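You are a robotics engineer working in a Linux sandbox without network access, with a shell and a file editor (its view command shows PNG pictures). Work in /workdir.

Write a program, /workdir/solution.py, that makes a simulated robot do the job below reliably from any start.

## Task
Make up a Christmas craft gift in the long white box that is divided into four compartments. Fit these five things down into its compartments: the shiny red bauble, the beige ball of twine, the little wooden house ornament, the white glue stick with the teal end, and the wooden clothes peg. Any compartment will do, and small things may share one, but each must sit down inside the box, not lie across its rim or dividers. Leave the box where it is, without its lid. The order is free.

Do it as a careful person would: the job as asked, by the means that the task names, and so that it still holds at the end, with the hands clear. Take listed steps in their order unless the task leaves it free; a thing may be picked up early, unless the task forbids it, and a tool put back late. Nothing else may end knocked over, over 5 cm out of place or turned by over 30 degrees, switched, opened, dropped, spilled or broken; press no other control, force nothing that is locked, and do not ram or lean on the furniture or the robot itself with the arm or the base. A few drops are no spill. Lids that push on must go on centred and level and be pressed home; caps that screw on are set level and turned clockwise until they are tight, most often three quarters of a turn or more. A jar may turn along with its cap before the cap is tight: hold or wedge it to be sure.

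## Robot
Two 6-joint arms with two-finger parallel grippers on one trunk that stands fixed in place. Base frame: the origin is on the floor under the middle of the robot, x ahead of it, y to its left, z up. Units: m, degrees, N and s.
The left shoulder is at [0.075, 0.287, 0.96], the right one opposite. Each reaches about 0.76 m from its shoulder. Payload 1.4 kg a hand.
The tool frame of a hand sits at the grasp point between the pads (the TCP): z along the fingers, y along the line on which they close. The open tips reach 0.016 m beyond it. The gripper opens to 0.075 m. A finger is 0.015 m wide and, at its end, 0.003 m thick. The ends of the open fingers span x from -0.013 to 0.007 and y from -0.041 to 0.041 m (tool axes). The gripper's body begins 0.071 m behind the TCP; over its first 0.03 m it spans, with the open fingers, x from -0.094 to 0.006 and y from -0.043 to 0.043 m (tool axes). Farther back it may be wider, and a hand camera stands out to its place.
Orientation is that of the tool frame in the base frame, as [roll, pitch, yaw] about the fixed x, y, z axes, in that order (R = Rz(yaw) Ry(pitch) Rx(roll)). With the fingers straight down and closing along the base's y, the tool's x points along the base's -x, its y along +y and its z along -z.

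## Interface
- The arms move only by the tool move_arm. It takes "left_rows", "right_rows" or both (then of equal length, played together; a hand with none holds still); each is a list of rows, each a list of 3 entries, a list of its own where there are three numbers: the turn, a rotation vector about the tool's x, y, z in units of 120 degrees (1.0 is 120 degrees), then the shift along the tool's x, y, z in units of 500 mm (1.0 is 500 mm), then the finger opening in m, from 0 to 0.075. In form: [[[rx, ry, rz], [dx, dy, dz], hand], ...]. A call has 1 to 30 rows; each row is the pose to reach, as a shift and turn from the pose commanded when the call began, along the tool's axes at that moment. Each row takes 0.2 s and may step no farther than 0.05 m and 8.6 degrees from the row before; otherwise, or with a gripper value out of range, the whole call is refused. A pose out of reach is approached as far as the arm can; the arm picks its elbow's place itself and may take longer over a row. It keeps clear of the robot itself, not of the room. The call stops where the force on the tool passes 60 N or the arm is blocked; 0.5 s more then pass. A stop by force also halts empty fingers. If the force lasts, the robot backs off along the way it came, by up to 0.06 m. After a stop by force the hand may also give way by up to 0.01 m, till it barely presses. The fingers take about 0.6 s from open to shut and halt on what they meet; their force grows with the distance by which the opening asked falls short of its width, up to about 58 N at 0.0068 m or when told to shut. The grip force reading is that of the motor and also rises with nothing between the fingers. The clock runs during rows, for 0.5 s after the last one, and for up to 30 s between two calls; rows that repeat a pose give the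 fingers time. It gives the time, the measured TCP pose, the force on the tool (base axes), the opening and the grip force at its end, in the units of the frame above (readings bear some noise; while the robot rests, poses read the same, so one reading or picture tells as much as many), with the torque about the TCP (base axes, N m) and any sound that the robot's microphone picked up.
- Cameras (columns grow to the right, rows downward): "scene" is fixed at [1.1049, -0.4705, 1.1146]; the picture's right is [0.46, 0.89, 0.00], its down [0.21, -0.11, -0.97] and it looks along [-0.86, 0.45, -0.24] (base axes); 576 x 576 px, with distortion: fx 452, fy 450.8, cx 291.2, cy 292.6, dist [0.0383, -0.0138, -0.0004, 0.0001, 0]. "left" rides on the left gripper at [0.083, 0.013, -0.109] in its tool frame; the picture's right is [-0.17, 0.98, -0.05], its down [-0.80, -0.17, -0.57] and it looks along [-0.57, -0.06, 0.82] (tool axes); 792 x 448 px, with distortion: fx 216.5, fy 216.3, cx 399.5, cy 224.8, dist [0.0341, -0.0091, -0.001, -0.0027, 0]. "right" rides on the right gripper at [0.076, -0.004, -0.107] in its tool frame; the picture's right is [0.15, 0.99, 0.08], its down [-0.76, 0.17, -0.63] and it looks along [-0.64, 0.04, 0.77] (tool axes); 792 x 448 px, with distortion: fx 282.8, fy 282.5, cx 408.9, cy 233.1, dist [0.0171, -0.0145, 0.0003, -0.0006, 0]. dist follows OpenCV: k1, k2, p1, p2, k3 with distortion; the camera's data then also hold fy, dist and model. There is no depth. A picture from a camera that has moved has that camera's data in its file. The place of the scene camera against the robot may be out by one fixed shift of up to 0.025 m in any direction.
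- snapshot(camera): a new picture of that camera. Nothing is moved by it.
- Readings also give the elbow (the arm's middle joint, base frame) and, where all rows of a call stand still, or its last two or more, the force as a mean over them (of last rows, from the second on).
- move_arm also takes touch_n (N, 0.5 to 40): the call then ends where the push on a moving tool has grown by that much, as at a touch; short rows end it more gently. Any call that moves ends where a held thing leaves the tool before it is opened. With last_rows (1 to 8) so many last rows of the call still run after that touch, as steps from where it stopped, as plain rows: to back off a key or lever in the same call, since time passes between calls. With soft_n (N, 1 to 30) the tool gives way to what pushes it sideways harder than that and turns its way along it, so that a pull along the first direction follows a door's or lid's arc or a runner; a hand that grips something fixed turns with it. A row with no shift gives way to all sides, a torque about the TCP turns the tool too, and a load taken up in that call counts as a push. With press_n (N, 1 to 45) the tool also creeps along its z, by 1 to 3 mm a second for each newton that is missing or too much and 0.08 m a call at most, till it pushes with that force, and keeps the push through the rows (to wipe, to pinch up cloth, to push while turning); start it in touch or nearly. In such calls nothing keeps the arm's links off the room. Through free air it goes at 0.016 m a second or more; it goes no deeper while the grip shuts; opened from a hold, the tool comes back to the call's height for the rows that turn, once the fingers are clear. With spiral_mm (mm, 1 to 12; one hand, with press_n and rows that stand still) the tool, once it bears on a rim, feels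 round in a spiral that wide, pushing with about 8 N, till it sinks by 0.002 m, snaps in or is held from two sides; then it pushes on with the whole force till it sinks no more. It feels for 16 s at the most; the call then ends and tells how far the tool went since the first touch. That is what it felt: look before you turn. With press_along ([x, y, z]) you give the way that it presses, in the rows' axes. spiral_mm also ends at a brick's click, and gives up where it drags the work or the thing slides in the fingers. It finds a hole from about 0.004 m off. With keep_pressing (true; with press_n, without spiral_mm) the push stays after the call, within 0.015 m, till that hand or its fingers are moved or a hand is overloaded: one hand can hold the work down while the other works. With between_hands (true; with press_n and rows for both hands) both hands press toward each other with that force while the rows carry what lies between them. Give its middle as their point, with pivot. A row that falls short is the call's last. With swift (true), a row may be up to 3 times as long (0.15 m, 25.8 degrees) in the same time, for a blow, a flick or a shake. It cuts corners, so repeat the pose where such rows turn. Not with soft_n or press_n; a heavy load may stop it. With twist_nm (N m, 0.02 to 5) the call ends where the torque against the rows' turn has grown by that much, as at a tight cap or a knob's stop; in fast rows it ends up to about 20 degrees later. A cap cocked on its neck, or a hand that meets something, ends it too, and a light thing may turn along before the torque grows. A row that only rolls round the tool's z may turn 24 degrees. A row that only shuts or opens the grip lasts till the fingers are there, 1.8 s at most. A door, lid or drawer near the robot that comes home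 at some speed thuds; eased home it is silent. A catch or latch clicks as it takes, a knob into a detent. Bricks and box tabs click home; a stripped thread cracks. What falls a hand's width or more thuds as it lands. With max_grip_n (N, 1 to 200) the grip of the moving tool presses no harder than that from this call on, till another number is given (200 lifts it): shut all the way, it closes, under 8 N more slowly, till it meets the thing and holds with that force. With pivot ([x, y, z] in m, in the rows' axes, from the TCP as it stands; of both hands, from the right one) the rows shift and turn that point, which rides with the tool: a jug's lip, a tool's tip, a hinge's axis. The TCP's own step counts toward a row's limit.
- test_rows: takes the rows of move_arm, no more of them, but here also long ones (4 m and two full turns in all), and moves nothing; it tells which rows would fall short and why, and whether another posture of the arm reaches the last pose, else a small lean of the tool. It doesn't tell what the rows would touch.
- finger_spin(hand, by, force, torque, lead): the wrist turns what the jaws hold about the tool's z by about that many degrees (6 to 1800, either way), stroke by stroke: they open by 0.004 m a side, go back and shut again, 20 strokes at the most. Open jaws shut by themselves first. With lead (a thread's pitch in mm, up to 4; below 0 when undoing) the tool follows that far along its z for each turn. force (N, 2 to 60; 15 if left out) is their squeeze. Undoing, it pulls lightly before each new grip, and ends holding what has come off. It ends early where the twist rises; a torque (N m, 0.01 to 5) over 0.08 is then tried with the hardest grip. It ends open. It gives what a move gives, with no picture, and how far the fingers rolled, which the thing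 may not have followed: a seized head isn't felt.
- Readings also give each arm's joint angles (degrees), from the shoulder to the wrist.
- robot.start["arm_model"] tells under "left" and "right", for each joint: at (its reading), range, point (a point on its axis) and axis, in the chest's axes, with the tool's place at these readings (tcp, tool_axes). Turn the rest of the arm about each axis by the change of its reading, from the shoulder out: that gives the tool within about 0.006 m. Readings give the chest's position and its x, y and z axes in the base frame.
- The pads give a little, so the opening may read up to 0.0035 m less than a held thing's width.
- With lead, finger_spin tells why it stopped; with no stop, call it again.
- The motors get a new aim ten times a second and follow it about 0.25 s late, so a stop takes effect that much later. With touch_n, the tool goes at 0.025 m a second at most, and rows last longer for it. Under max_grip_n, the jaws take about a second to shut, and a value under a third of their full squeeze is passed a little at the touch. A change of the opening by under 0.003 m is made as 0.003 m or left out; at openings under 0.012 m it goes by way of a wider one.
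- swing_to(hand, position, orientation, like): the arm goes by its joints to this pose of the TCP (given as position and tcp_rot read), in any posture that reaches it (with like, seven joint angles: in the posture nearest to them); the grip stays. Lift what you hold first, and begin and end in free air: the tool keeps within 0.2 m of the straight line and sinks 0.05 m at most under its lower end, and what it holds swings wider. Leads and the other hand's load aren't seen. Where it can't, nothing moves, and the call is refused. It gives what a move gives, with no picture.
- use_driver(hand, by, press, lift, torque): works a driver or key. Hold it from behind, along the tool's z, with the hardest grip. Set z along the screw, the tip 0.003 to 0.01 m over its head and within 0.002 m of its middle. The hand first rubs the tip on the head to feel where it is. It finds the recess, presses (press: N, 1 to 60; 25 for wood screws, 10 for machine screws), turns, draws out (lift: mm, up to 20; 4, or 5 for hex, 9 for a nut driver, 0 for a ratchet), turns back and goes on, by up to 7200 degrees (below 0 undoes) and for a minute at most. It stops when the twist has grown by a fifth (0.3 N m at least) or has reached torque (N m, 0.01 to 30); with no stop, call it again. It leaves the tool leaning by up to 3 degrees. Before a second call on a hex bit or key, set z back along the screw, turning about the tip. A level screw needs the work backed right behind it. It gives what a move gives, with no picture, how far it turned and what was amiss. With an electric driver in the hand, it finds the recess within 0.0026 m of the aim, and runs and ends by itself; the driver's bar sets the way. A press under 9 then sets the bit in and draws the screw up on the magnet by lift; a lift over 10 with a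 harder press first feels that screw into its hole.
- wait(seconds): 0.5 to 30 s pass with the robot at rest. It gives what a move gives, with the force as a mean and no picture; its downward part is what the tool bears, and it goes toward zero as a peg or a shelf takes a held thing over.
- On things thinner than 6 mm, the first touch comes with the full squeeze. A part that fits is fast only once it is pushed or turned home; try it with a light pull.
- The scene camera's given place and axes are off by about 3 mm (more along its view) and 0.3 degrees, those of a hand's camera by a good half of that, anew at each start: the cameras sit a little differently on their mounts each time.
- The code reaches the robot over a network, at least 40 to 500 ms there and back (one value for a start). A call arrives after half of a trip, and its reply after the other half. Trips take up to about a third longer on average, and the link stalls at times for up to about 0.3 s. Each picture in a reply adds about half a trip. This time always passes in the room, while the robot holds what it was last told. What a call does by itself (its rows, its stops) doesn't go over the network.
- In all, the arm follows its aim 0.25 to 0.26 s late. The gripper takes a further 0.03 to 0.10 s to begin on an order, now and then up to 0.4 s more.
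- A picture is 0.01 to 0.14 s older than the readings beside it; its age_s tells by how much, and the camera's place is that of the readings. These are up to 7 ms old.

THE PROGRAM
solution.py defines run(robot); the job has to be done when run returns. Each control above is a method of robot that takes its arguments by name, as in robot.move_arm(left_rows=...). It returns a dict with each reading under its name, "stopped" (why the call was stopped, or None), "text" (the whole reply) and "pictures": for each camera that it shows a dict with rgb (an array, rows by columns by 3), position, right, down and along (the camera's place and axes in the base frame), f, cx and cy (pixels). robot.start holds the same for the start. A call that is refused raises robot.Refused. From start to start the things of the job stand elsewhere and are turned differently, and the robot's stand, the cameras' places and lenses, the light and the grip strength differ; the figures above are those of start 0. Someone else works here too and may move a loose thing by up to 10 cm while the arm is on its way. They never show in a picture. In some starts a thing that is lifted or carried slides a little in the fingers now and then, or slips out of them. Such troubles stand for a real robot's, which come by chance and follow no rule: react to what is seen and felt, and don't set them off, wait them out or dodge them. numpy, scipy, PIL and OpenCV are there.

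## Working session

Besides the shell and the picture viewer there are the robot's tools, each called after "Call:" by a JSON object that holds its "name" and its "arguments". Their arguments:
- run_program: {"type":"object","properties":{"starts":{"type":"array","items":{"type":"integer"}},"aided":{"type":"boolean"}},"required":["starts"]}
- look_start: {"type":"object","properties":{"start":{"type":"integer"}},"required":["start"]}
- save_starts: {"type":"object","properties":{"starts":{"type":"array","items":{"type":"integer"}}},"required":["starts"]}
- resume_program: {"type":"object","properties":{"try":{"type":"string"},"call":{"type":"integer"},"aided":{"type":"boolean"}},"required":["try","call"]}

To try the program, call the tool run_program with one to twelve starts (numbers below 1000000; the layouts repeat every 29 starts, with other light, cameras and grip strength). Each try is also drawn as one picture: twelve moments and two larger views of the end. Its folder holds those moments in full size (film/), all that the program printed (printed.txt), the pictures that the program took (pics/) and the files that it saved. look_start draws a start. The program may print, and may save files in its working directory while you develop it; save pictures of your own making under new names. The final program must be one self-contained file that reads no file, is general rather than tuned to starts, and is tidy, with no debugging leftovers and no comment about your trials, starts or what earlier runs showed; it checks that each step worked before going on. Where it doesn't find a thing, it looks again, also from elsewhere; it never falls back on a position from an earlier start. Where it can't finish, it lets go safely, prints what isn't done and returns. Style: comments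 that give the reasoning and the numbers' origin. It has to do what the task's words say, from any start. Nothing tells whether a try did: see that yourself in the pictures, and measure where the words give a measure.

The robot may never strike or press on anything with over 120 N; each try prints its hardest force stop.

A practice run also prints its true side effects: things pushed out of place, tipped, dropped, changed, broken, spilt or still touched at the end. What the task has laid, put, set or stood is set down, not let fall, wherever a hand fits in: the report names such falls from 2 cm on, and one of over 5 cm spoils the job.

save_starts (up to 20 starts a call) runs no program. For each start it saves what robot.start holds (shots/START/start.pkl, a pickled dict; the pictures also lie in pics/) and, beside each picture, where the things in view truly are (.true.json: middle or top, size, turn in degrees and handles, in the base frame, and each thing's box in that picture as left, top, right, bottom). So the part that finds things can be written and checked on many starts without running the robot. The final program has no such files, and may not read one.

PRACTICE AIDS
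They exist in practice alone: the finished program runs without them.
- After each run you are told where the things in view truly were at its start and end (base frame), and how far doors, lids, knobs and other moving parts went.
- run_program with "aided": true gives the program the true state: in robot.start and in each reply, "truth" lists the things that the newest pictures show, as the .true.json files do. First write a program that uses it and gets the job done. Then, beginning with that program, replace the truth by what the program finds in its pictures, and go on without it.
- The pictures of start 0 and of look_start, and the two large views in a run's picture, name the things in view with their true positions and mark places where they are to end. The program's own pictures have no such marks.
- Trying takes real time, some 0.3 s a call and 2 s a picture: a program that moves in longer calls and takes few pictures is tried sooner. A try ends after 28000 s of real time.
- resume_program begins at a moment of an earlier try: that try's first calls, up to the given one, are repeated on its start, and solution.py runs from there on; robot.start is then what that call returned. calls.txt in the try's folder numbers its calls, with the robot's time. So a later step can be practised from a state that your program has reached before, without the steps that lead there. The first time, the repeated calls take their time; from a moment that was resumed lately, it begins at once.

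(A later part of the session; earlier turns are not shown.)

```bash
cd /workdir && ls && wc -l parts/* && cat parts/10_kin.py parts/20_shape.py parts/25_things.py
```

```text
__pycache__
dev
parts
pics
runs
shots
solution.py
start0
  138 parts/10_kin.py
   80 parts/20_shape.py
  159 parts/25_things.py
  240 parts/30_view.py
  183 parts/40_find.py
  177 parts/50_calib.py
  180 parts/60_arm.py
  220 parts/70_plan.py
  309 parts/80_job.py
 1686 total
from collections import Counter, namedtuple
from contextlib import suppress

import cv2
import numpy as np
from scipy.spatial import ConvexHull
from scipy.spatial.transform import Rotation

# ------------------------------------------------------------------ geometry

MM = 0.001
DEG = np.pi / 180
UP = np.array([0.0, 0.0, 1.0])
RANDOM = np.random.default_rng(0)


def turn(vector):
    """Rotation matrix (or a stack of them) of a rotation vector in radians."""
    return Rotation.from_rotvec(vector).as_matrix()


def turn_vector(matrix):
    return Rotation.from_matrix(matrix).as_rotvec()


def about(axis, angle):
    """Rotation about coordinate axis 0, 1 or 2; the angle may be an array."""
    angle = np.asarray(angle, float)
    i, j = (axis + 1) % 3, (axis + 2) % 3
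    matrix = np.zeros(angle.shape + (3, 3))
    matrix[..., axis, axis] = 1
    matrix[..., i, i] = matrix[..., j, j] = np.cos(angle)
    matrix[..., j, i] = np.sin(angle)
    matrix[..., i, j] = -np.sin(angle)
    return matrix


def pose(rotation=np.eye(3), place=(0, 0, 0)):
    """A 4 x 4 pose, or a stack of them."""
    rotation, place = np.asarray(rotation, float), np.asarray(place, float)
    matrix = np.zeros(np.broadcast_shapes(rotation.shape[:-2], place.shape[:-1]) + (4, 4))
    matrix[..., :3, :3], matrix[..., :3, 3], matrix[..., 3, 3] = rotation, place, 1
    return matrix


def inverse(matrix):
    back = np.swapaxes(matrix[..., :3, :3], -1, -2)
    return pose(back, -(back @ matrix[..., :3, 3:])[..., 0])


def apply(matrix, points):
    """Points (n, 3) moved by a pose, or by each pose of a stack."""
    return points @ np.swapaxes(matrix[..., :3, :3], -1, -2) + matrix[..., None, :3, 3]


def shifted(matrix, shift):
    return pose(matrix[..., :3, :3], matrix[..., :3, 3] + shift)


def twist(six):
    """The pose of a shift (first three numbers) and a rotation vector."""
    return pose(turn(six[..., 3:]), six[..., :3])


def untwist(matrix):
    return np.concatenate([matrix[..., :3, 3], turn_vector(matrix[..., :3, :3])], -1)


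def norm(vectors):
    return np.linalg.norm(vectors, axis=-1)


def unit(vectors):
    return vectors / np.maximum(norm(vectors), 1e-9)[..., None]


def wrap(angle):
    return (angle + np.pi) % (2 * np.pi) - np.pi


# ---------------------------------------------------------------- kinematics
# Lengths and ranges are those of robot.start["arm_model"]. The six joints are
# kept in radians, in the right arm's sense, with the fifth at 0 when straight.

SIDE = {"left": 1, "right": -1}
SHOULDER_OUT, UPPER_ARM, FOREARM, WRIST_LINK = 0.02, 0.2639, 0.2523, 0.0738
ELBOW_STRAIGHT = 13.83 * DEG
WRIST_TO_TCP = np.array([0.044, 0.0, 0.1667])
JOINT_LOW = np.array([-148, -88, 14, -88, -88, -118]) * DEG
JOINT_HIGH = np.array([148, 118, 175, 88, 88, 118]) * DEG


def arm_base(hand):
    return np.array([0.06, 0.3 * SIDE[hand], 0.96])


def read_pose(reply, hand):
    angles = np.array(reply[hand + "_tcp_rot"]) * DEG
    return pose(Rotation.from_euler("xyz", angles).as_matrix(), reply[hand + "_position"])


def forward(hand, joints):
    """Tool pose of joint angles (..., 6)."""
    q = np.moveaxis(np.asarray(joints), -1, 0)
    pitch = q[1] + q[2] + q[3]
    links = ((UPPER_ARM, q[1]), (FOREARM, q[1] + q[2] - ELBOW_STRAIGHT), (WRIST_LINK, pitch))
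    out = SHOULDER_OUT + sum(length * np.sin(angle) for length, angle in links)
    up = sum(length * np.cos(angle) for length, angle in links)
    wrist = arm_base(hand) + np.stack([out * np.cos(q[0]), out * np.sin(q[0]), up], -1)
    rotation = about(2, q[0]) @ about(1, pitch) @ about(0, q[4]) @ about(2, q[5])
    return pose(rotation, wrist + rotation @ WRIST_TO_TCP)


def backward(hand, tool):
    """Elbow-up joint angles of tool poses (..., 4, 4). Beyond reach the elbow
    comes out straight, which joint_room reports as no room."""
    rotation = tool[..., :3, :3]
    wrist = tool[..., :3, 3] - rotation @ WRIST_TO_TCP - arm_base(hand)
    heading = np.arctan2(wrist[..., 1], wrist[..., 0])
    rest = about(2, -heading) @ rotation
    pitch = np.arctan2(rest[..., 0, 2], rest[..., 2, 2]) % (2 * np.pi)
    side = -np.arcsin(np.clip(rest[..., 1, 2], -1, 1))
    roll = np.arctan2(rest[..., 1, 0], rest[..., 1, 1])
    out = norm(wrist[..., :2]) - SHOULDER_OUT - WRIST_LINK * np.sin(pitch)
    up = wrist[..., 2] - WRIST_LINK * np.cos(pitch)
    cosine = (out ** 2 + up ** 2 - UPPER_ARM ** 2 - FOREARM ** 2) / (2 * UPPER_ARM * FOREARM)
    bend = np.arccos(np.clip(cosine, -1, 1))
    shoulder = np.arctan2(out, up) - np.arctan2(FOREARM * np.sin(bend),
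                                                UPPER_ARM + FOREARM * np.cos(bend))
    elbow = bend + ELBOW_STRAIGHT
    return np.stack([heading, shoulder, elbow, pitch - shoulder - elbow, side, roll], -1)


def joint_room(joints):
    """The angle by which the most cramped joint is short of its end."""
    return np.minimum(joints - JOINT_LOW, JOINT_HIGH - joints).min(-1)


# -------------------------------------------------------------------- shapes

class Solid:
    """A convex part: its corners, its faces' planes and points along its edges.

    An edge shows where it is the part's outline. With `creases`, a sharp edge
    also shows between two visible faces.
    """

    def __init__(self, corners, spacing=5 * MM, creases=False, drawn=True):
        hull = ConvexHull(corners)
        self.corners = hull.points[hull.vertices]
        self.planes = np.unique(hull.equations.round(6) + 0.0, axis=0)
        rows = [np.zeros((0, 13))]
        for face, neighbours in enumerate(hull.neighbors if drawn else ()):
            for k, other in enumerate(neighbours):
                one, two = hull.equations[[face, other], :3]
                if other > face and one @ two < 0.9999:
                    a, b = hull.points[np.delete(hull.simplices[face], k)]
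                    count = max(1, round(norm(b - a) / spacing))
                    step = (b - a) / count
                    sharp = creases and one @ two < np.cos(35 * DEG)
                    rows += [np.r_[a + (i + 0.5) * step, step, one, two, sharp]
                             for i in range(count)]
        self.edges = np.vstack(rows)

    def distance(self, points):
        """Signed distance to the nearest face's plane; never more than the true one."""
        return (points @ self.planes[:, :3].T + self.planes[:, 3]).max(-1)

    def hides(self, points, eye):
        """Which points lie behind this part, seen from `eye`."""
        start = points @ self.planes[:, :3].T + self.planes[:, 3] + 0.2 * MM
        rate = (eye - points) @ self.planes[:, :3].T
        crossing = -start / np.where(rate == 0, 1e-12, rate)
        enter = np.where(rate < 0, crossing, 0).max(-1)
        leave = np.where(rate >= 0, crossing, 1).min(-1)
        return np.maximum(enter, 0) < leave


class Shape:
    """A thing as a union of convex parts, in its own frame."""

    def __init__(self, *parts):
        self.parts = parts
        self.corners = np.vstack([part.corners for part in parts])
        self.edges = np.vstack([part.edges for part in parts])
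        self.owner = np.concatenate([[k] * len(part.edges) for k, part in enumerate(parts)])

    def distance(self, points):
        return np.min([part.distance(points) for part in self.parts], 0)

    def hides(self, points, eye):
        return np.any([part.hides(points, eye) for part in self.parts], 0)

    def outline(self, eyes):
        """The edge points seen from each of `eyes`: eye's index, edge point's index."""
        points, one, two = self.edges[:, :3], self.edges[:, 6:9], self.edges[:, 9:12]
        first = eyes @ one.T > (points * one).sum(-1)
        second = eyes @ two.T > (points * two).sum(-1)
        which, edge = np.nonzero((first != second) | (first & (self.edges[:, 12] > 0)))
        for k, part in enumerate(self.parts):
            hidden = self.owner[edge] != k
            hidden[hidden] = part.hides(points[edge[hidden]], eyes[which[hidden]])
            which, edge = which[~hidden], edge[~hidden]
        return which, edge


def block(x, y, z, **options):
    """A cuboid from its ranges in mm."""
    return Solid(np.array([(a, b, c) for a in x for b in y for c in z]) * MM, **options)


def turned(profile, sides=24, axis=2, **options):
    """A body of revolution from (radius, height) pairs in mm."""
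    angles = np.arange(sides) * 2 * np.pi / sides
    corners = [(r * np.cos(a), r * np.sin(a), h) for r, h in profile for a in angles]
    return Solid(np.roll(corners, axis + 1, 1) * MM, **options)


def prism(outline, span, axis=2, **options):
    """A flat part: an outline in mm, drawn out along an axis."""
    corners = [np.insert(np.array(corner, float), axis, end) for corner in outline for end in span]
    return Solid(np.array(corners) * MM, **options)


def ring(a, b, count):
    angles = np.arange(count) * 2 * np.pi / count
    return np.c_[a * np.cos(angles), b * np.sin(angles)]


class Thing:
    """What is known of a thing beforehand (mm, degrees). It is gripped at its frame's origin.

    body, trim: convex parts; the body is gripped and searched for, the trim sticks out of it.
    bulk, loop: balls (x, y, z, radius) that fill the room which body and trim need.
    rests:      the ways it can lie, as (axis, angle, headings worth telling apart).
    colours:    for each colour, points that show it.
    outline:    the score that its outline gets in a good picture.
    flats:      the directions across which the pads can hold it; none if any will do.
    bite:       how far the fingertips should reach past its origin, at the least.
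    slide:      how far from its origin the grip may be, along x and (pads across y) up z.
    sway:       by how much it may be turned about its x, y and z when it is set down.
    """

    def __init__(self, name, body, bulk, rests, colours, outline, sway,
                 trim=(), loop=(), flats=(), bite=8, slide=(0, 0, 0)):
        self.name, self.outline = name, outline
        self.body, self.shape = Shape(*body), Shape(*body, *trim)
        self.trim = Shape(*trim) if trim else None
        self.loop = np.reshape(loop, (-1, 4)) * MM
        self.balls = np.vstack([np.array(bulk) * MM, self.loop])
        self.colours = {colour: np.array(points) * MM for colour, points in colours.items()}
        self.flats = np.reshape([flats, np.negative(flats)], (-1, 3))
        self.bite, self.slide, self.sway = bite * MM, np.array(slide) * MM, np.array(sway) * DEG
        self.rests = []
        for axis, angle, headings in rests:
            rest = pose(about(axis, angle * DEG))
            rest[2, 3] = -apply(rest, self.body.corners)[:, 2].min()
            self.rests.append(pose(about(2, np.arange(headings) * 2 * np.pi / headings)) @ rest)


# All sizes were measured off calibrated pictures of the things.
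GABLE = np.array([(19.5, -28), (28.8, 1.4), (-1, 30.7), (-19.6, 6), (-19.5, -28)])
HOUSE_LOOP = np.array([(0, 30), (9, 37), (13.5, 44), (12, 52), (7, 60), (0, 65)])
BAUBLE_LOOP = np.array([(34, 0), (40, 8), (47, 14.5), (57, 13.5), (66, 8), (74, 0)])
PEG_HALF = np.array([(-36, 6.6), (-36, 5.2), (-5, 0.6), (36, 0.6), (36, 5.5)])
CORE = np.vstack([np.eye(3), -np.eye(3)])

BAUBLE = Thing(
    "red bauble",
    body=[turned(27.85 * ring(1, 1, 48)[np.arange(-11, 12, 2)], spacing=9 * MM)],
    trim=[turned([(5.7, 26), (5.7, 32)], sides=10, axis=0, spacing=2 * MM),
          prism([*BAUBLE_LOOP, *BAUBLE_LOOP * (1, -1)], (-0.1, 0.1), spacing=3 * MM)],
    bulk=[(0, 0, 0, 27.5)],
    loop=[(28, 0, 0, 6.5)] + [(x, s * y, 0, 1.5) for x, y in BAUBLE_LOOP[1:] for s in (1, -1)],
    rests=[(1, 0, 1)], colours={"red": 18 * CORE}, outline=0.45, sway=(70, 45, 45))
TWINE = Thing(
    "ball of twine",
    body=[turned([(25, -29.5), (30, -24.5), (31.9, -14.5), (32.5, 0), (31.9, 15.5),
                  (28.8, 25.5), (19, 29)], sides=20),
          turned([(5.8, 29.3), (5.8, 29.4)], sides=12)],
    # Taken 4 mm slimmer all round: it only just fits, and its round foot guides it in.
    bulk=[(x, y, z, 15) for x, y in ring(12, 12, 8) for z in (-14.5, 14.5)],
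    rests=[(1, 0, 1), (1, 90, 24)], colours={"wound": 18 * CORE}, outline=0.42,
    sway=(15, 15, 15), flats=[(x, y, 0) for x, y in ring(1, 1, 120)[:60]])
HOUSE = Thing(
    "wooden house",
    body=[prism(GABLE, (-11.5, 11.5), axis=1, creases=True),
          prism(ring(6, 9.5, 12) + (0.3, -13), (-12.2, -12), axis=1)],
    trim=[prism([*HOUSE_LOOP, *HOUSE_LOOP * (-1, 1)], (-2.1, -1.9), axis=0, spacing=3 * MM)],
    bulk=([(x, y, z, 5) for x, z in 0.87 * GABLE for y in (-7, 7)]
          + [(x, 0, z, 12) for x, z in ((-8, -16), (9, -16), (-8, 3), (15, 0), (0, 14))]),
    loop=[(-2, s * y, z, 1.5) for y, z in HOUSE_LOOP[1:] for s in (1, -1)],
    rests=[(0, 0, 36), (0, 90, 36), (0, -90, 36), (1, -90, 36), (1, 72.5, 36)],
    colours={"wood": CORE * (12, 5, 8) + (2, 0, 7)}, outline=0.36,
    sway=(8, 10, 8), flats=[(0, 1, 0), (1, 0, 0)], slide=(10, 0, 15))
GLUE = Thing(
    "glue stick",
    body=[turned([(12.4, -47.5), (12.4, 47.5)], sides=16, axis=0)],
    bulk=[(x, 0, 0, 12.5) for x in np.linspace(-38, 38, 7)],
    rests=[(1, 0, 60)],
    colours={"teal": [(x, 0, 0) for x in (22, 28, 34, 40)],
             "white": [(x, 0, 0) for x in (-20, -14, -8, -2)]}, outline=0.45,
    sway=(60, 20, 20), flats=[(0, y, z) for y, z in ring(1, 1, 120)[:60]], slide=(15, 0, 0))
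PEG = Thing(
    "clothes peg",
    body=[prism(PEG_HALF * (1, side), (-4, 4)) for side in (1, -1)],
    bulk=[(x, 0, 1, 6) for x in np.linspace(-33, 33, 9)],
    rests=[(0, 0, 72), (0, 90, 72)],
    colours={"wood": [(x, y, 2) for x in (-12, 20, 28) for y in (-3.5, 3.5)],
             "spring": [(-2, 0, 4)], "slit": [(x, 0, 4) for x in (-20, -14, 10, 12)]},
    outline=0.18, sway=(45, 25, 25), flats=[(0, 1, 0), (0, 0, 1)], bite=2, slide=(12, 0, 0))
THINGS = PEG, GLUE, BAUBLE, TWINE, HOUSE  # the lowest first: they are least in the fingers' way

# The box's frame: the origin under its middle, on the table, x along its length.
BOX_X, BOX_Y, BOX_TOP, WALL, FLOOR = 135, 64.7, 65.5, 1.6, 4
DIVIDER_PITCH, DIVIDER_TOP, DIVIDER = 67, 57, 2.2
BOX = Shape(
    *[block((-BOX_X, BOX_X), (s * BOX_Y, s * (BOX_Y - WALL)), (0, BOX_TOP), spacing=8 * MM)
      for s in (1, -1)],
    *[block((s * BOX_X, s * (BOX_X - WALL)), (-BOX_Y, BOX_Y), (0, BOX_TOP), spacing=8 * MM)
      for s in (1, -1)],
    *[block((x - DIVIDER / 2, x + DIVIDER / 2), (WALL - BOX_Y, BOX_Y - WALL),
            (WALL, DIVIDER_TOP), spacing=8 * MM) for x in (-DIVIDER_PITCH, 0, DIVIDER_PITCH)],
    block((-BOX_X, BOX_X), (-BOX_Y, BOX_Y), (0, WALL), drawn=False))

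WIDEST = 75 * MM
# A finger is a wedge. Its sections in mm: (tool z, back x, front x, thickness).
FINGER = [(16, -8, 6.2, 1.6), (-12, -30, 6.7, 5.5), (-40, -52, 5.7, 17.8), (-54, -96, 5.7, 23)]


def finger_section(section, gap, side):
    z, back, front, thickness = section
    return np.array([(x, side * (gap / MM / 2 + 0.5 + y), z)
                     for x in (back, front) for y in (0, thickness)]) * MM


def gripper_shape(gap):
    """The gripper as its own camera sees it; only the fingers' lower parts have edges."""
    parts = [block((-90, 6), (-gap / MM / 2 - 25, gap / MM / 2 + 25), (-75, -61), drawn=False),
             block((-90, 0), (-50, 50), (-140, -70), drawn=False)]
    for side in (1, -1):
        sections = [finger_section(s, gap, side) for s in FINGER + [(-66, -96, 5.7, 23)]]
        for k, (low, high) in enumerate(zip(sections, sections[1:])):
            part = Solid(np.vstack([low, high]), 2 * MM, drawn=k < 2)
            edges = part.edges
            part.edges = edges[((edges[:, 5] != 0) | (edges[:, 2] > 0)) & (edges[:, 0] > -40 * MM)]
            parts.append(part)
    return Shape(*parts)


def gripper_balls():
    """The shut gripper's balls, and by how much of the gap each moves along y."""
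    rows = []
    levels, *sizes = np.array(FINGER[::-1]).T
    for z in np.linspace(15, -54, 12):
        back, front, thick = (np.interp(z, levels, size) for size in sizes)
        spots = [(back, 1), (front, 1)] + [(x, thick) for x in np.linspace(back, front, 4)]
        rows += [(x, side * y, z, 1, side / 2) for x, y in spots for side in (1, -1)]
    rows += [(x, side * 12, -68, 16, side / 2) for x in (-82, -44, -6) for side in (1, -1)]
    rows += [(x, y, -86, 24, 0) for x in (-76, -12) for y in (-25, 25)]  # the body
    rows += [(-44, 0, z, 42, 0) for z in (-115, -145, -175)]  # motor and wrist
    rows += [(90, 0, -124, 17, 0), (55, 0, -124, 15, 0), (20, 0, -120, 15, 0)]  # the camera
    rows = np.array(rows, np.float32)
    return rows[:, :4] * MM, rows[:, 4:] * np.float32([0, 1, 0, 0])


GRIPPER, GRIPPER_PARTING = gripper_balls()


def balls_at(where, balls):
    balls = np.float32(np.broadcast_to(balls, where.shape[:-2] + balls.shape[-2:]))
    return np.concatenate([apply(np.float32(where), balls[..., :3]), balls[..., 3:]], -1)


def gripper_at(tool, gap):
    gap = np.float32(np.minimum(gap, WIDEST))
    return balls_at(tool, GRIPPER + gap[..., None, None] * GRIPPER_PARTING)
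```

```bash
cd /workdir && cat parts/30_view.py parts/40_find.py
```

```text
# ------------------------------------------------------------------ pictures

FAINT_EDGE = 1.5  # Lab units a pixel; the wood's grain stays mostly under this


def ramp(value, zero, one):
    return np.clip((value - zero) / (one - zero), 0, 1)


def sample(image, pixels):
    """Bilinear values of an image at pixels (n, m, 2)."""
    return cv2.remap(image, pixels.astype(np.float32), None, cv2.INTER_LINEAR)


def dots(image):
    """By how much each pixel tops a whole ring round it; edges and lines do not."""
    away = np.hypot(*np.mgrid[-8:9, -8:9]).round()
    return image - np.min([cv2.dilate(image, np.uint8(away == radius)) for radius in (4, 8)], 0)


class View:
    """A picture from a hand, with its lens, its camera's pose and its colour gradients."""

    def __init__(self, picture, hand=None, joints=None, gap=None):
        self.hand, self.joints, self.gap = hand, joints, gap
        self.rgb = np.ascontiguousarray(picture["rgb"], np.uint8)
        self.size = np.array(self.rgb.shape[1::-1])
        self.focal = np.array([picture["f"], picture.get("fy", picture["f"])])
        self.centre = np.array([picture["cx"], picture["cy"]])
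        self.lens = np.asarray(picture.get("dist", np.zeros(5)))
        axes = np.array([picture["right"], picture["down"], picture["along"]]).T
        self.pose = pose(turn(turn_vector(axes)), picture["position"])
        self.usable = np.zeros(self.rgb.shape[:2], np.uint8)
        self.usable[3:-3, 3:-3] = 1
        self.lab = cv2.cvtColor(self.rgb.astype(np.float32) / 255, cv2.COLOR_RGB2Lab)
        # Shadows and wood grain mostly change lightness, so hue counts for more.
        colour = cv2.GaussianBlur(self.lab, (0, 0), 0.7) * np.float32([1, 1.5, 1.5])
        self.dx = cv2.Scharr(colour, -1, 1, 0) / 32
        self.dy = cv2.Scharr(colour, -1, 0, 1) / 32
        self.fields, self.colours = {}, {}

    def pixels(self, points):
        """Pixels of points in the camera's own frame."""
        depth = np.maximum(points[..., 2], 5 * MM)
        x, y = points[..., 0] / depth, points[..., 1] / depth
        k1, k2, p1, p2, k3 = self.lens
        # The lens polynomial only holds out to the picture's corners.
        r2 = np.minimum(x * x + y * y, norm(0.55 * self.size / self.focal) ** 2)
        inside = r2 / (x * x + y * y + 1e-12)
        gain = 1 + r2 * (k1 + r2 * (k2 + r2 * k3)) + 2 * inside * (p1 * y + p2 * x)
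        return np.stack([x * gain + p2 * r2, y * gain + p1 * r2], -1) * self.focal + self.centre

    def project(self, points):
        return self.pixels(apply(inverse(self.pose), points))

    def index(self, pixels):
        """Flat index of the nearest pixel; what lies outside lands on the border."""
        column = np.clip(pixels[..., 0] + 0.5, 0, self.size[0] - 1).astype(np.int32)
        row = np.clip(pixels[..., 1] + 0.5, 0, self.size[1] - 1).astype(np.int32)
        return row * np.int32(self.size[0]) + column

    def shows(self, pixels):
        return self.usable.ravel()[self.index(pixels)] > 0

    def unhidden(self, points, others):
        """Which points (camera's frame) lie behind none of the (shape, pose) pairs."""
        shown = points[:, 2] > 20 * MM
        for shape, where in others:
            local = inverse(where) @ self.pose
            shown[shown] = ~shape.hides(apply(local, points[shown]), local[:3, 3])
        return shown

    def has_in_sight(self, points, others=()):
        return self.shows(self.pixels(points)) & self.unhidden(points, others)

    def blank(self, shape, where, border=4):
        """Leave out the pixels that a shape covers."""
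        for part in shape.parts:
            corners = self.project(apply(where, part.corners)).round().astype(np.int32)
            hull = cv2.convexHull(corners)
            cv2.fillConvexPoly(self.usable, hull, 0)
            cv2.polylines(self.usable, [hull], True, 0, 2 * border)
        self.fields = {}

    def field(self, blur):
        """Edge directions as complex numbers of twice their angle, at most 1 long.

        Clutter of all directions averages to nothing in this form, and taking off
        the wide mean cancels the wood's grain, so only true outlines score.
        """
        if blur not in self.fields:
            slope = self.dx + 1j * self.dy
            power = (self.dx ** 2 + self.dy ** 2).sum(-1)
            field = (slope ** 2).sum(-1) / (power + FAINT_EDGE ** 2) * self.usable
            field = field.astype(np.complex64)[..., None].view(np.float32)
            field = cv2.GaussianBlur(field, (0, 0), blur) - cv2.GaussianBlur(field, (0, 0), 6 + blur)
            self.fields[blur] = (field * self.usable[..., None]).view(np.complex64).ravel()
        return self.fields[blur]

    def colour(self, name):
        """How much each pixel looks like a colour or texture (0 to 1). Hues are taken
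        against the table's, the commonest warm one, which undoes the camera's cast."""
        if not self.colours:
            logs = np.log(cv2.GaussianBlur(self.rgb.astype(np.float32), (0, 0), 0.8) + 4)
            red, blue = logs[..., 0] - logs[..., 1], logs[..., 2] - logs[..., 1]
            light = logs.mean(-1)
            table = self.usable > 0
            table &= light > np.percentile(light[table], 25)
            table &= red - blue > np.median((red - blue)[table])
            red, blue = red - np.median(red[table]), blue - np.median(blue[table])
            detail = cv2.GaussianBlur(np.abs(light - cv2.GaussianBlur(light, (0, 0), 2)), (0, 0), 2)
            spot = cv2.getStructuringElement(cv2.MORPH_ELLIPSE, (19, 19))
            self.colours = {
                "warmth": self.rgb @ np.float32([1, 0, -0.5]),
                "red": ramp(red, 0.2, 0.4) * ramp(blue, -0.05, 0.1),
                "teal": ramp(-red, 0.3, 0.5) * ramp(blue, 0.15, 0.3),
                "white": ramp(blue - red, 0.15, 0.35) * ramp(-red, 0.55, 0.4),
                "wood": ramp(np.abs(red), 0.3, 0.18) * ramp(np.abs(blue), 0.36, 0.22),
                "wound": ramp(np.abs(red + 0.05), 0.35, 0.25) * ramp(detail, 0.002, 0.008),
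                "spring": ramp(dots(blue - red + 0.3 * light), 0.03, 0.15),
                "slit": ramp(cv2.morphologyEx(light, cv2.MORPH_BLACKHAT, spot), 0.04, 0.2)}
        return self.colours[name].ravel()

    def outline(self, shape, poses):
        """A shape's visible edge points at each pose: the pose's index, the point in
        the camera's frame, its pixel, and its piece of edge in pixels."""
        local = inverse(self.pose) @ poses
        which, edge = shape.outline(inverse(local)[:, :3, 3])
        rotation = local[which, :3, :3]
        points = np.einsum("nij,nj->ni", rotation, shape.edges[edge, :3]) + local[which, :3, 3]
        steps = np.einsum("nij,nj->ni", rotation, shape.edges[edge, 3:6])
        pixels = self.pixels(points)
        return which, points, pixels, (self.pixels(points + 0.1 * steps) - pixels) * 10

    def slid(self, points, shifts):
        """Pixel index of points (camera's frame) under each small shift (outer frame)."""
        pixels = self.pixels(points)
        rates = np.stack([self.pixels(points + MM * axis) - pixels
                          for axis in self.pose[:3, :3]], 1).astype(np.float32)
        moved = (shifts / MM).astype(np.float32) @ rates
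        return self.index(moved + pixels[:, None].astype(np.float32))

    def tint(self, colour, inside, poses, shifts, others=()):
        """How many of a thing's points have this colour, and how many are in sight
        (as poses x shifts)."""
        points = apply(inverse(self.pose) @ poses, inside).reshape(-1, 3)
        index = self.slid(points, shifts)
        shown = self.usable.ravel()[index] * self.unhidden(points, others)[:, None]
        size = len(poses), len(inside), len(shifts)
        return np.array([(self.colour(colour)[index] * shown).reshape(size).sum(1),
                         shown.reshape(size).sum(1)])

    def match(self, shape, poses, shifts=np.zeros((1, 3)), blur=0.6, others=()):
        """How well the outline lies on edges for each pose and small shift, and how
        much of it is in sight (both 0 to 1, as poses x shifts)."""
        which, points, pixels, steps = self.outline(shape, poses)
        length = np.minimum(norm(steps), 15)  # beside the camera, pieces grow without bound
        weight = length / np.bincount(which, length, len(poses))[which]
        weight *= self.unhidden(points, others)
        wanted = (unit(steps) @ [-1j, -1]) ** 2 * weight
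        index = self.slid(points, shifts)
        first = np.searchsorted(which, np.arange(len(poses)))
        scores = (self.field(blur)[index] * wanted.astype(np.complex64)[:, None]).real
        seen = self.usable.ravel()[index] * weight.astype(np.float32)[:, None]
        return np.add.reduceat(scores, first), np.add.reduceat(seen, first)

    def edge_offsets(self, pixels, steps, width):
        """How far across each piece of outline the picture's edge lies, looking about
        `width` pixels to either side: normals, offsets and their trust (0 to 1)."""
        along = unit(steps)
        across = along[:, ::-1] * [1, -1]
        offsets = np.arange(-np.ceil(3 * width + 1), np.ceil(3 * width + 1) + 0.1, 0.5)
        slope = 0
        for slide in (-1.5, 0, 1.5):
            line = (pixels + slide * along)[:, None] + offsets[:, None] * across[:, None]
            slope = slope + (sample(self.dx, line) * across[:, :1, None]
                             + sample(self.dy, line) * across[:, 1:, None]) / 3
        slope = norm(slope)
        before, here, after = slope[:, :-2], slope[:, 1:-1], slope[:, 2:]
        peak = (here > before) & (here >= after) & self.shows(line[:, 1:-1])
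        place = offsets[1:-1] + peak * 0.25 * (after - before) / (2 * here - before - after + 1e-9)
        # Strong edges outvote faint ones, near ones far ones.
        strength = here ** 2 / (here ** 2 + (2 * FAINT_EDGE) ** 2)
        votes = peak * strength * np.exp(-0.5 * (place / width) ** 2)
        best = votes.argmax(1)[:, None]
        vote = np.take_along_axis(votes, best, 1)[:, 0]
        return across, np.take_along_axis(place, best, 1)[:, 0], vote / (votes.sum(1) + 0.15)

    def pull(self, shape, where, width, others=()):
        """Normal equations for the twist (in the thing's frame) that lays its outline
        on the picture's edges."""
        _, points, pixels, steps = self.outline(shape, where[None])
        keep = self.has_in_sight(points, others)
        if not keep.any():
            return np.zeros((6, 6)), np.zeros(6)
        points, pixels, steps = points[keep], pixels[keep], steps[keep]
        across, offset, trust = self.edge_offsets(pixels, steps, width)
        local = inverse(self.pose) @ where
        rate = np.stack([((self.pixels(points + 0.1 * MM * axis) - pixels) * across).sum(-1)
                         for axis in local[:3, :3].T], -1) / (0.1 * MM)
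        rate = np.hstack([rate, np.cross(apply(inverse(local), points), rate)])
        # Neighbouring points err together: count 15 px of edge as one measurement.
        weight = trust * norm(steps) / 15 / (0.5 * width) ** 2
        return rate.T @ (rate * weight[:, None]), rate.T @ (offset * weight)


def fit(views, shape, where, spread, widths=(3, 2, 1.5, 1, 1, 1), expected=None, others=()):
    """Refine a shape's pose on the edges of some views.

    `spread` is the covariance of its twist from `expected`, in its own frame.
    Returns the pose and the information matrix that the pictures gave.
    """
    expected = where if expected is None else expected
    firmness = np.linalg.inv(spread)
    for width in widths:
        pulls = [view.pull(shape, where, width, others) for view in views]
        known, push = sum(p[0] for p in pulls), sum(p[1] for p in pulls)
        home = untwist(inverse(where) @ expected)
        where = where @ twist(np.linalg.solve(known + firmness, push + firmness @ home))
    return where, known


def carried(matrix):
    """The 6 x 6 matrix that takes a twist in a pose's own frame to the outer frame."""
    rotation, place = matrix[:3, :3], matrix[:3, 3]
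    return np.block([[rotation, np.cross(place, rotation.T).T], [np.zeros((3, 3)), rotation]])


def covariance(shift, angle, frame=np.eye(4)):
    """Covariance of a twist with these spreads (mm, degrees) along a frame's axes."""
    root = carried(frame) * np.r_[np.ones(3) * shift * MM, np.ones(3) * angle * DEG]
    return root @ root.T


def grid(*axes):
    return np.stack(np.meshgrid(*axes, indexing="ij"), -1).reshape(-1, len(axes))




# ------------------------------------------------------------ finding things

CELL = 42 * MM  # a square this small looks the same all over; it is searched in 3 mm steps


def resting_spread(where, height=0.3, lean=0.1):
    """Covariance for a thing that may slide and turn on a level top."""
    return covariance(np.array([6, 6, height]), np.array([lean, lean, 8]),
                      pose(where[:3, :3].T))


def facing(view, poses):
    """Poses of the peg, whose two faces are alike, rolled so that +z is toward the camera."""
    behind = (inverse(poses) @ view.pose)[:, 2, 3] < 0
    return poses @ pose(about(0, np.pi * behind))


def peg_face():
    """Points on the peg's face, in rows across it, and their pattern: two light legs on a
    duller ground, with the dark slit, notch and spring and the shaded fork between them."""
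    x, y, z = grid(np.arange(-31, 32, 2), np.arange(-6, 7) * 1.4, [4]).T
    half = np.interp(x, [-36, -6, -2, 2, 7, 11, 15], [5.2, 1, 2.5, 0.7, 0.7, 2.5, 0.7])
    slit = ramp(half - y, -1.2, 1.2) - ramp(-half - y, -1.2, 1.2)
    wood = ramp(np.interp(x, [-36, 36], [6.6, 5.5]) - abs(y), -1.2, 1.2)
    pattern = wood - slit * np.interp(x, [-36, -10], [1.3, 2])
    return np.c_[x, y, z] * MM, np.float32(pattern).reshape(-1, 13, 1)


def match_peg(view, poses, shifts, others):
    """Like View.match, but by the face's pattern: wood on wood has too faint an outline."""
    points, pattern = peg_face()
    poses = facing(view, poses)
    points = apply(inverse(view.pose) @ poses, points).reshape(-1, 3)
    index = view.slid(points, shifts).reshape(len(poses), *pattern.shape[:2], -1)
    shown = view.usable.ravel()[index] * view.unhidden(points, others).reshape(-1, *pattern.shape)
    # Each row is taken against its own mean, so that a shadow may fall across the peg.
    count = np.float32(shown.sum(2, keepdims=True) + 1e-3)
    a, b = (shown * (values - (values * shown).sum(2, keepdims=True) / count)
            for values in (view.colour("warmth")[index], pattern))
    correlation = (a * b).sum((1, 2)) / np.sqrt((a * a).sum((1, 2)) * (b * b).sum((1, 2)) + 1)
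    # Less than half of the face, or a face seen edge on, tells nothing.
    square = unit((inverse(poses) @ view.pose)[:, :3, 3])[:, 2:]
    seen = ramp(shown.mean((1, 2)), 0.4, 0.8) * ramp(square, 0.15, 0.5)
    return np.maximum(correlation - 0.25, 0) / 0.5 * seen, seen  # grain gives 0.25, a peg 0.75


def colour_agreement(views, thing, poses, shifts, others=()):
    """0 to 1, by that colour of the thing which the views bear out least."""
    shares = []
    for colour, inside in thing.colours.items():
        right, shown = sum(view.tint(colour, inside, facing(view, poses) if thing is PEG else poses,
                                     shifts, others) for view in views)
        shares.append((right + 0.1) / (shown + 0.2))
    return ramp(np.min(shares, 0), 0.05, 0.7)


def likeness(views, thing, where, others=()):
    """How well the views bear out a thing at a pose (about 1 for a good sight). Both
    form and colours have to agree. Each view may be out by 2 mm, which is how well
    the cameras' places are known."""
    shifts = grid(*[np.arange(-2, 3) * MM] * 2, [0])
    total = seen = 0.0
    for view in views:
        colours = colour_agreement([view], thing, where[None], shifts, others)
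        if thing is PEG:
            form, share = match_peg(view, where[None], shifts, others)
            colours = (1 + colours) / 2  # its pattern tells more than its tiny spring does
        else:
            form, share = view.match(thing.body, where[None], shifts, 0.8, others)
            form /= thing.outline
        near = ramp(norm((where - view.pose)[:3, 3]), 0.65, 0.45)  # farther off it is a smudge
        total += near * (form * colours).max()
        seen += near * share.mean()
    # A mere glimpse must not count for as much as a full sight.
    return total / (max(seen, 0.3 * len(views), 0.5) + 0.1 * len(views))


def refined(views, thing, where, others):
    """The pose, near a rough one, at which a resting thing fits the views best."""
    if thing is not PEG:
        return fit(views, thing.body, where, resting_spread(where, 1.5), (2, 1.5, 1, 1),
                   others=others)[0]
    for step in 1.5, 0.5:
        poses = pose(about(2, np.arange(-3, 4) * 2 * step * DEG) @ where[:3, :3], where[:3, 3])
        shifts = grid(*[np.arange(-3, 4) * step * MM] * 2, [0])
        score = sum(match_peg(view, poses, shifts, others)[0]
                    / norm((where - view.pose)[:3, 3]) ** 2 for view in views)
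        k, j = np.unravel_index(score.argmax(), score.shape)
        where = shifted(poses[k], shifts[j])
    return where


def cells(low, high):
    """The middles of the squares that cover the room between two corners on the table."""
    count = np.ceil((high - low) / CELL)
    return grid(*[(a + b) / 2 + (np.arange(n) - (n - 1) / 2) * CELL
                  for a, b, n in zip(low, high, count)], [0])


def search(views, thing, middles, rests, ground, others):
    """Rough poses at which a thing may lie in some cells, best first. `ground` gives the
    height of what it lies on at a place."""
    offsets = (np.arange(14) - 6.5) * CELL / 14
    shifts = grid(offsets, offsets, [0])
    peaks = []
    for middle in middles:
        poses = shifted(rests, middle + ground(middle) * UP)
        near = [view for view in views if view.has_in_sight(
            apply(inverse(view.pose), poses[0, :3, 3] + shifts[::13]), others).any()]
        agreement = colour_agreement(near, thing, poses, shifts) if near else np.zeros(1)
        if agreement.max() < 0.3:
            continue
        edges, seen = np.sum([view.match(thing.body, poses, shifts, 1.3) for view in near], 0)
        score = agreement * edges / (seen + 0.25 * len(views))
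        for _ in range(2):
            k, j = np.unravel_index(score.argmax(), score.shape)
            place = middle + shifts[j]
            peaks.append((score[k, j], shifted(rests[k], place + ground(place) * UP)))
            # The runner-up has to differ: an outline may fit both ways round.
            alike = np.einsum("nij,ij->n", poses[:, :3, :3], poses[k, :3, :3]) > 2
            score[np.ix_(alike, norm(shifts - shifts[j]) < 15 * MM)] = -1
    peaks = [where for _, where in sorted(peaks, key=lambda peak: -peak[0])[:32]]
    return sorted(peaks, key=lambda where: -likeness(views, thing, where, others))[:8]


def with_loop(views, where, others, before):
    """The bauble's pose, turned so that its cap and loop lie where the views show them.
    They are faint, so in doubt they still point the way they did before."""
    heading, dip, roll = DEG * grid(np.arange(0, 360, 5), (-70, -50, -30, -10, 5, 20),
                                    (0, 60, 120)).T
    poses = pose(about(2, heading) @ about(1, dip) @ about(0, roll), where[:3, 3])
    shifts = grid(*[np.arange(-1, 2) * 1.5 * MM] * 2, [0])
    others = [*others, (BAUBLE.body, where)]
    score = sum(view.match(BAUBLE.trim, poses, shifts, 2, others)[0].max(1) for view in views)
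    if before is not None and norm((before - where)[:3, 3]) < 20 * MM:
        score *= 1 + 0.5 * (poses[:, :3, 0] @ before[:3, 0] > 0.9)
    return poses[score.argmax()]


def in_hand(view, thing, grasp):
    """A held thing's pose in the tool's frame, in which the view has to be given. Between
    the pads it can slide along x and z and turn about y. Its depth shows only by its size,
    and pegs differ in size, so a peg is taken not to slide along z."""
    deep = 0.05 if thing is PEG else 1
    angles, slides = np.arange(-30, 31, 5) * DEG, np.arange(-15, 16, 1.5) * MM
    shifts = grid(slides, np.arange(-1, 2) * 1.5 * MM, deep * slides)
    poses = pose(about(1, angles) @ grasp[:3, :3], grasp[:3, 3])
    edges, seen = view.match(thing.body, poses, shifts, 1.5)
    # Of equal fits, the one nearest to the last known grasp counts.
    score = edges / (seen + 0.1) * (1 - 0.3 * abs(angles)[:, None] - 10 * norm(shifts))
    k, j = np.unravel_index(score.argmax(), score.shape)
    start = shifted(poses[k], shifts[j])
    spread = covariance(np.array([4, 1, 4 * deep]), np.array([2, 6, 2]), pose(grasp[:3, :3].T))
    fits = [fit([view], thing.body, first, spread, expected=grasp)[0] for first in (grasp, start)]
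    edges, seen = view.match(thing.body, np.array(fits), blur=0.8)
    score = np.ravel(edges / (seen + 0.1)) / thing.outline
    return fits[score.argmax()] if score.max() > 0.4 else grasp


# The outline of the true box scores 0.45 to 0.6 of what is in sight, false ones under 0.35.
BOX_CLEAR, BOX_FAINT = 0.45, 0.36
BoxFit = namedtuple("BoxFit", "score clarity seen known")


def likeliest(view, poses, shifts, count):
    """Those few of the poses, each at its best shift, at which the box fits roughly."""
    scores = np.vstack([view.match(BOX, poses[k:k + 50], shifts, 3)[0]
                        for k in range(0, len(poses), 50)])
    best = np.argsort(-scores.max(1))[:count]
    return shifted(poses[best], shifts[scores[best].argmax(1)])


def fit_box(view, starts, spread, expected, others):
    """The best fit of the box from some starting poses; `seen` is in the camera's frame."""
    fits = []
    for start in starts:
        where, known = fit([view], BOX, start, spread, (6, 4, 4, 3, 3, 2, 2, 1.5, 1, 1, 1),
                           expected, others)
        score, share = np.ravel(view.match(BOX, where[None], others=others))
        fits.append(BoxFit(score, score / (share + 0.01), inverse(view.pose) @ where, known))
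    return max(fits, key=lambda found: found.score)
```

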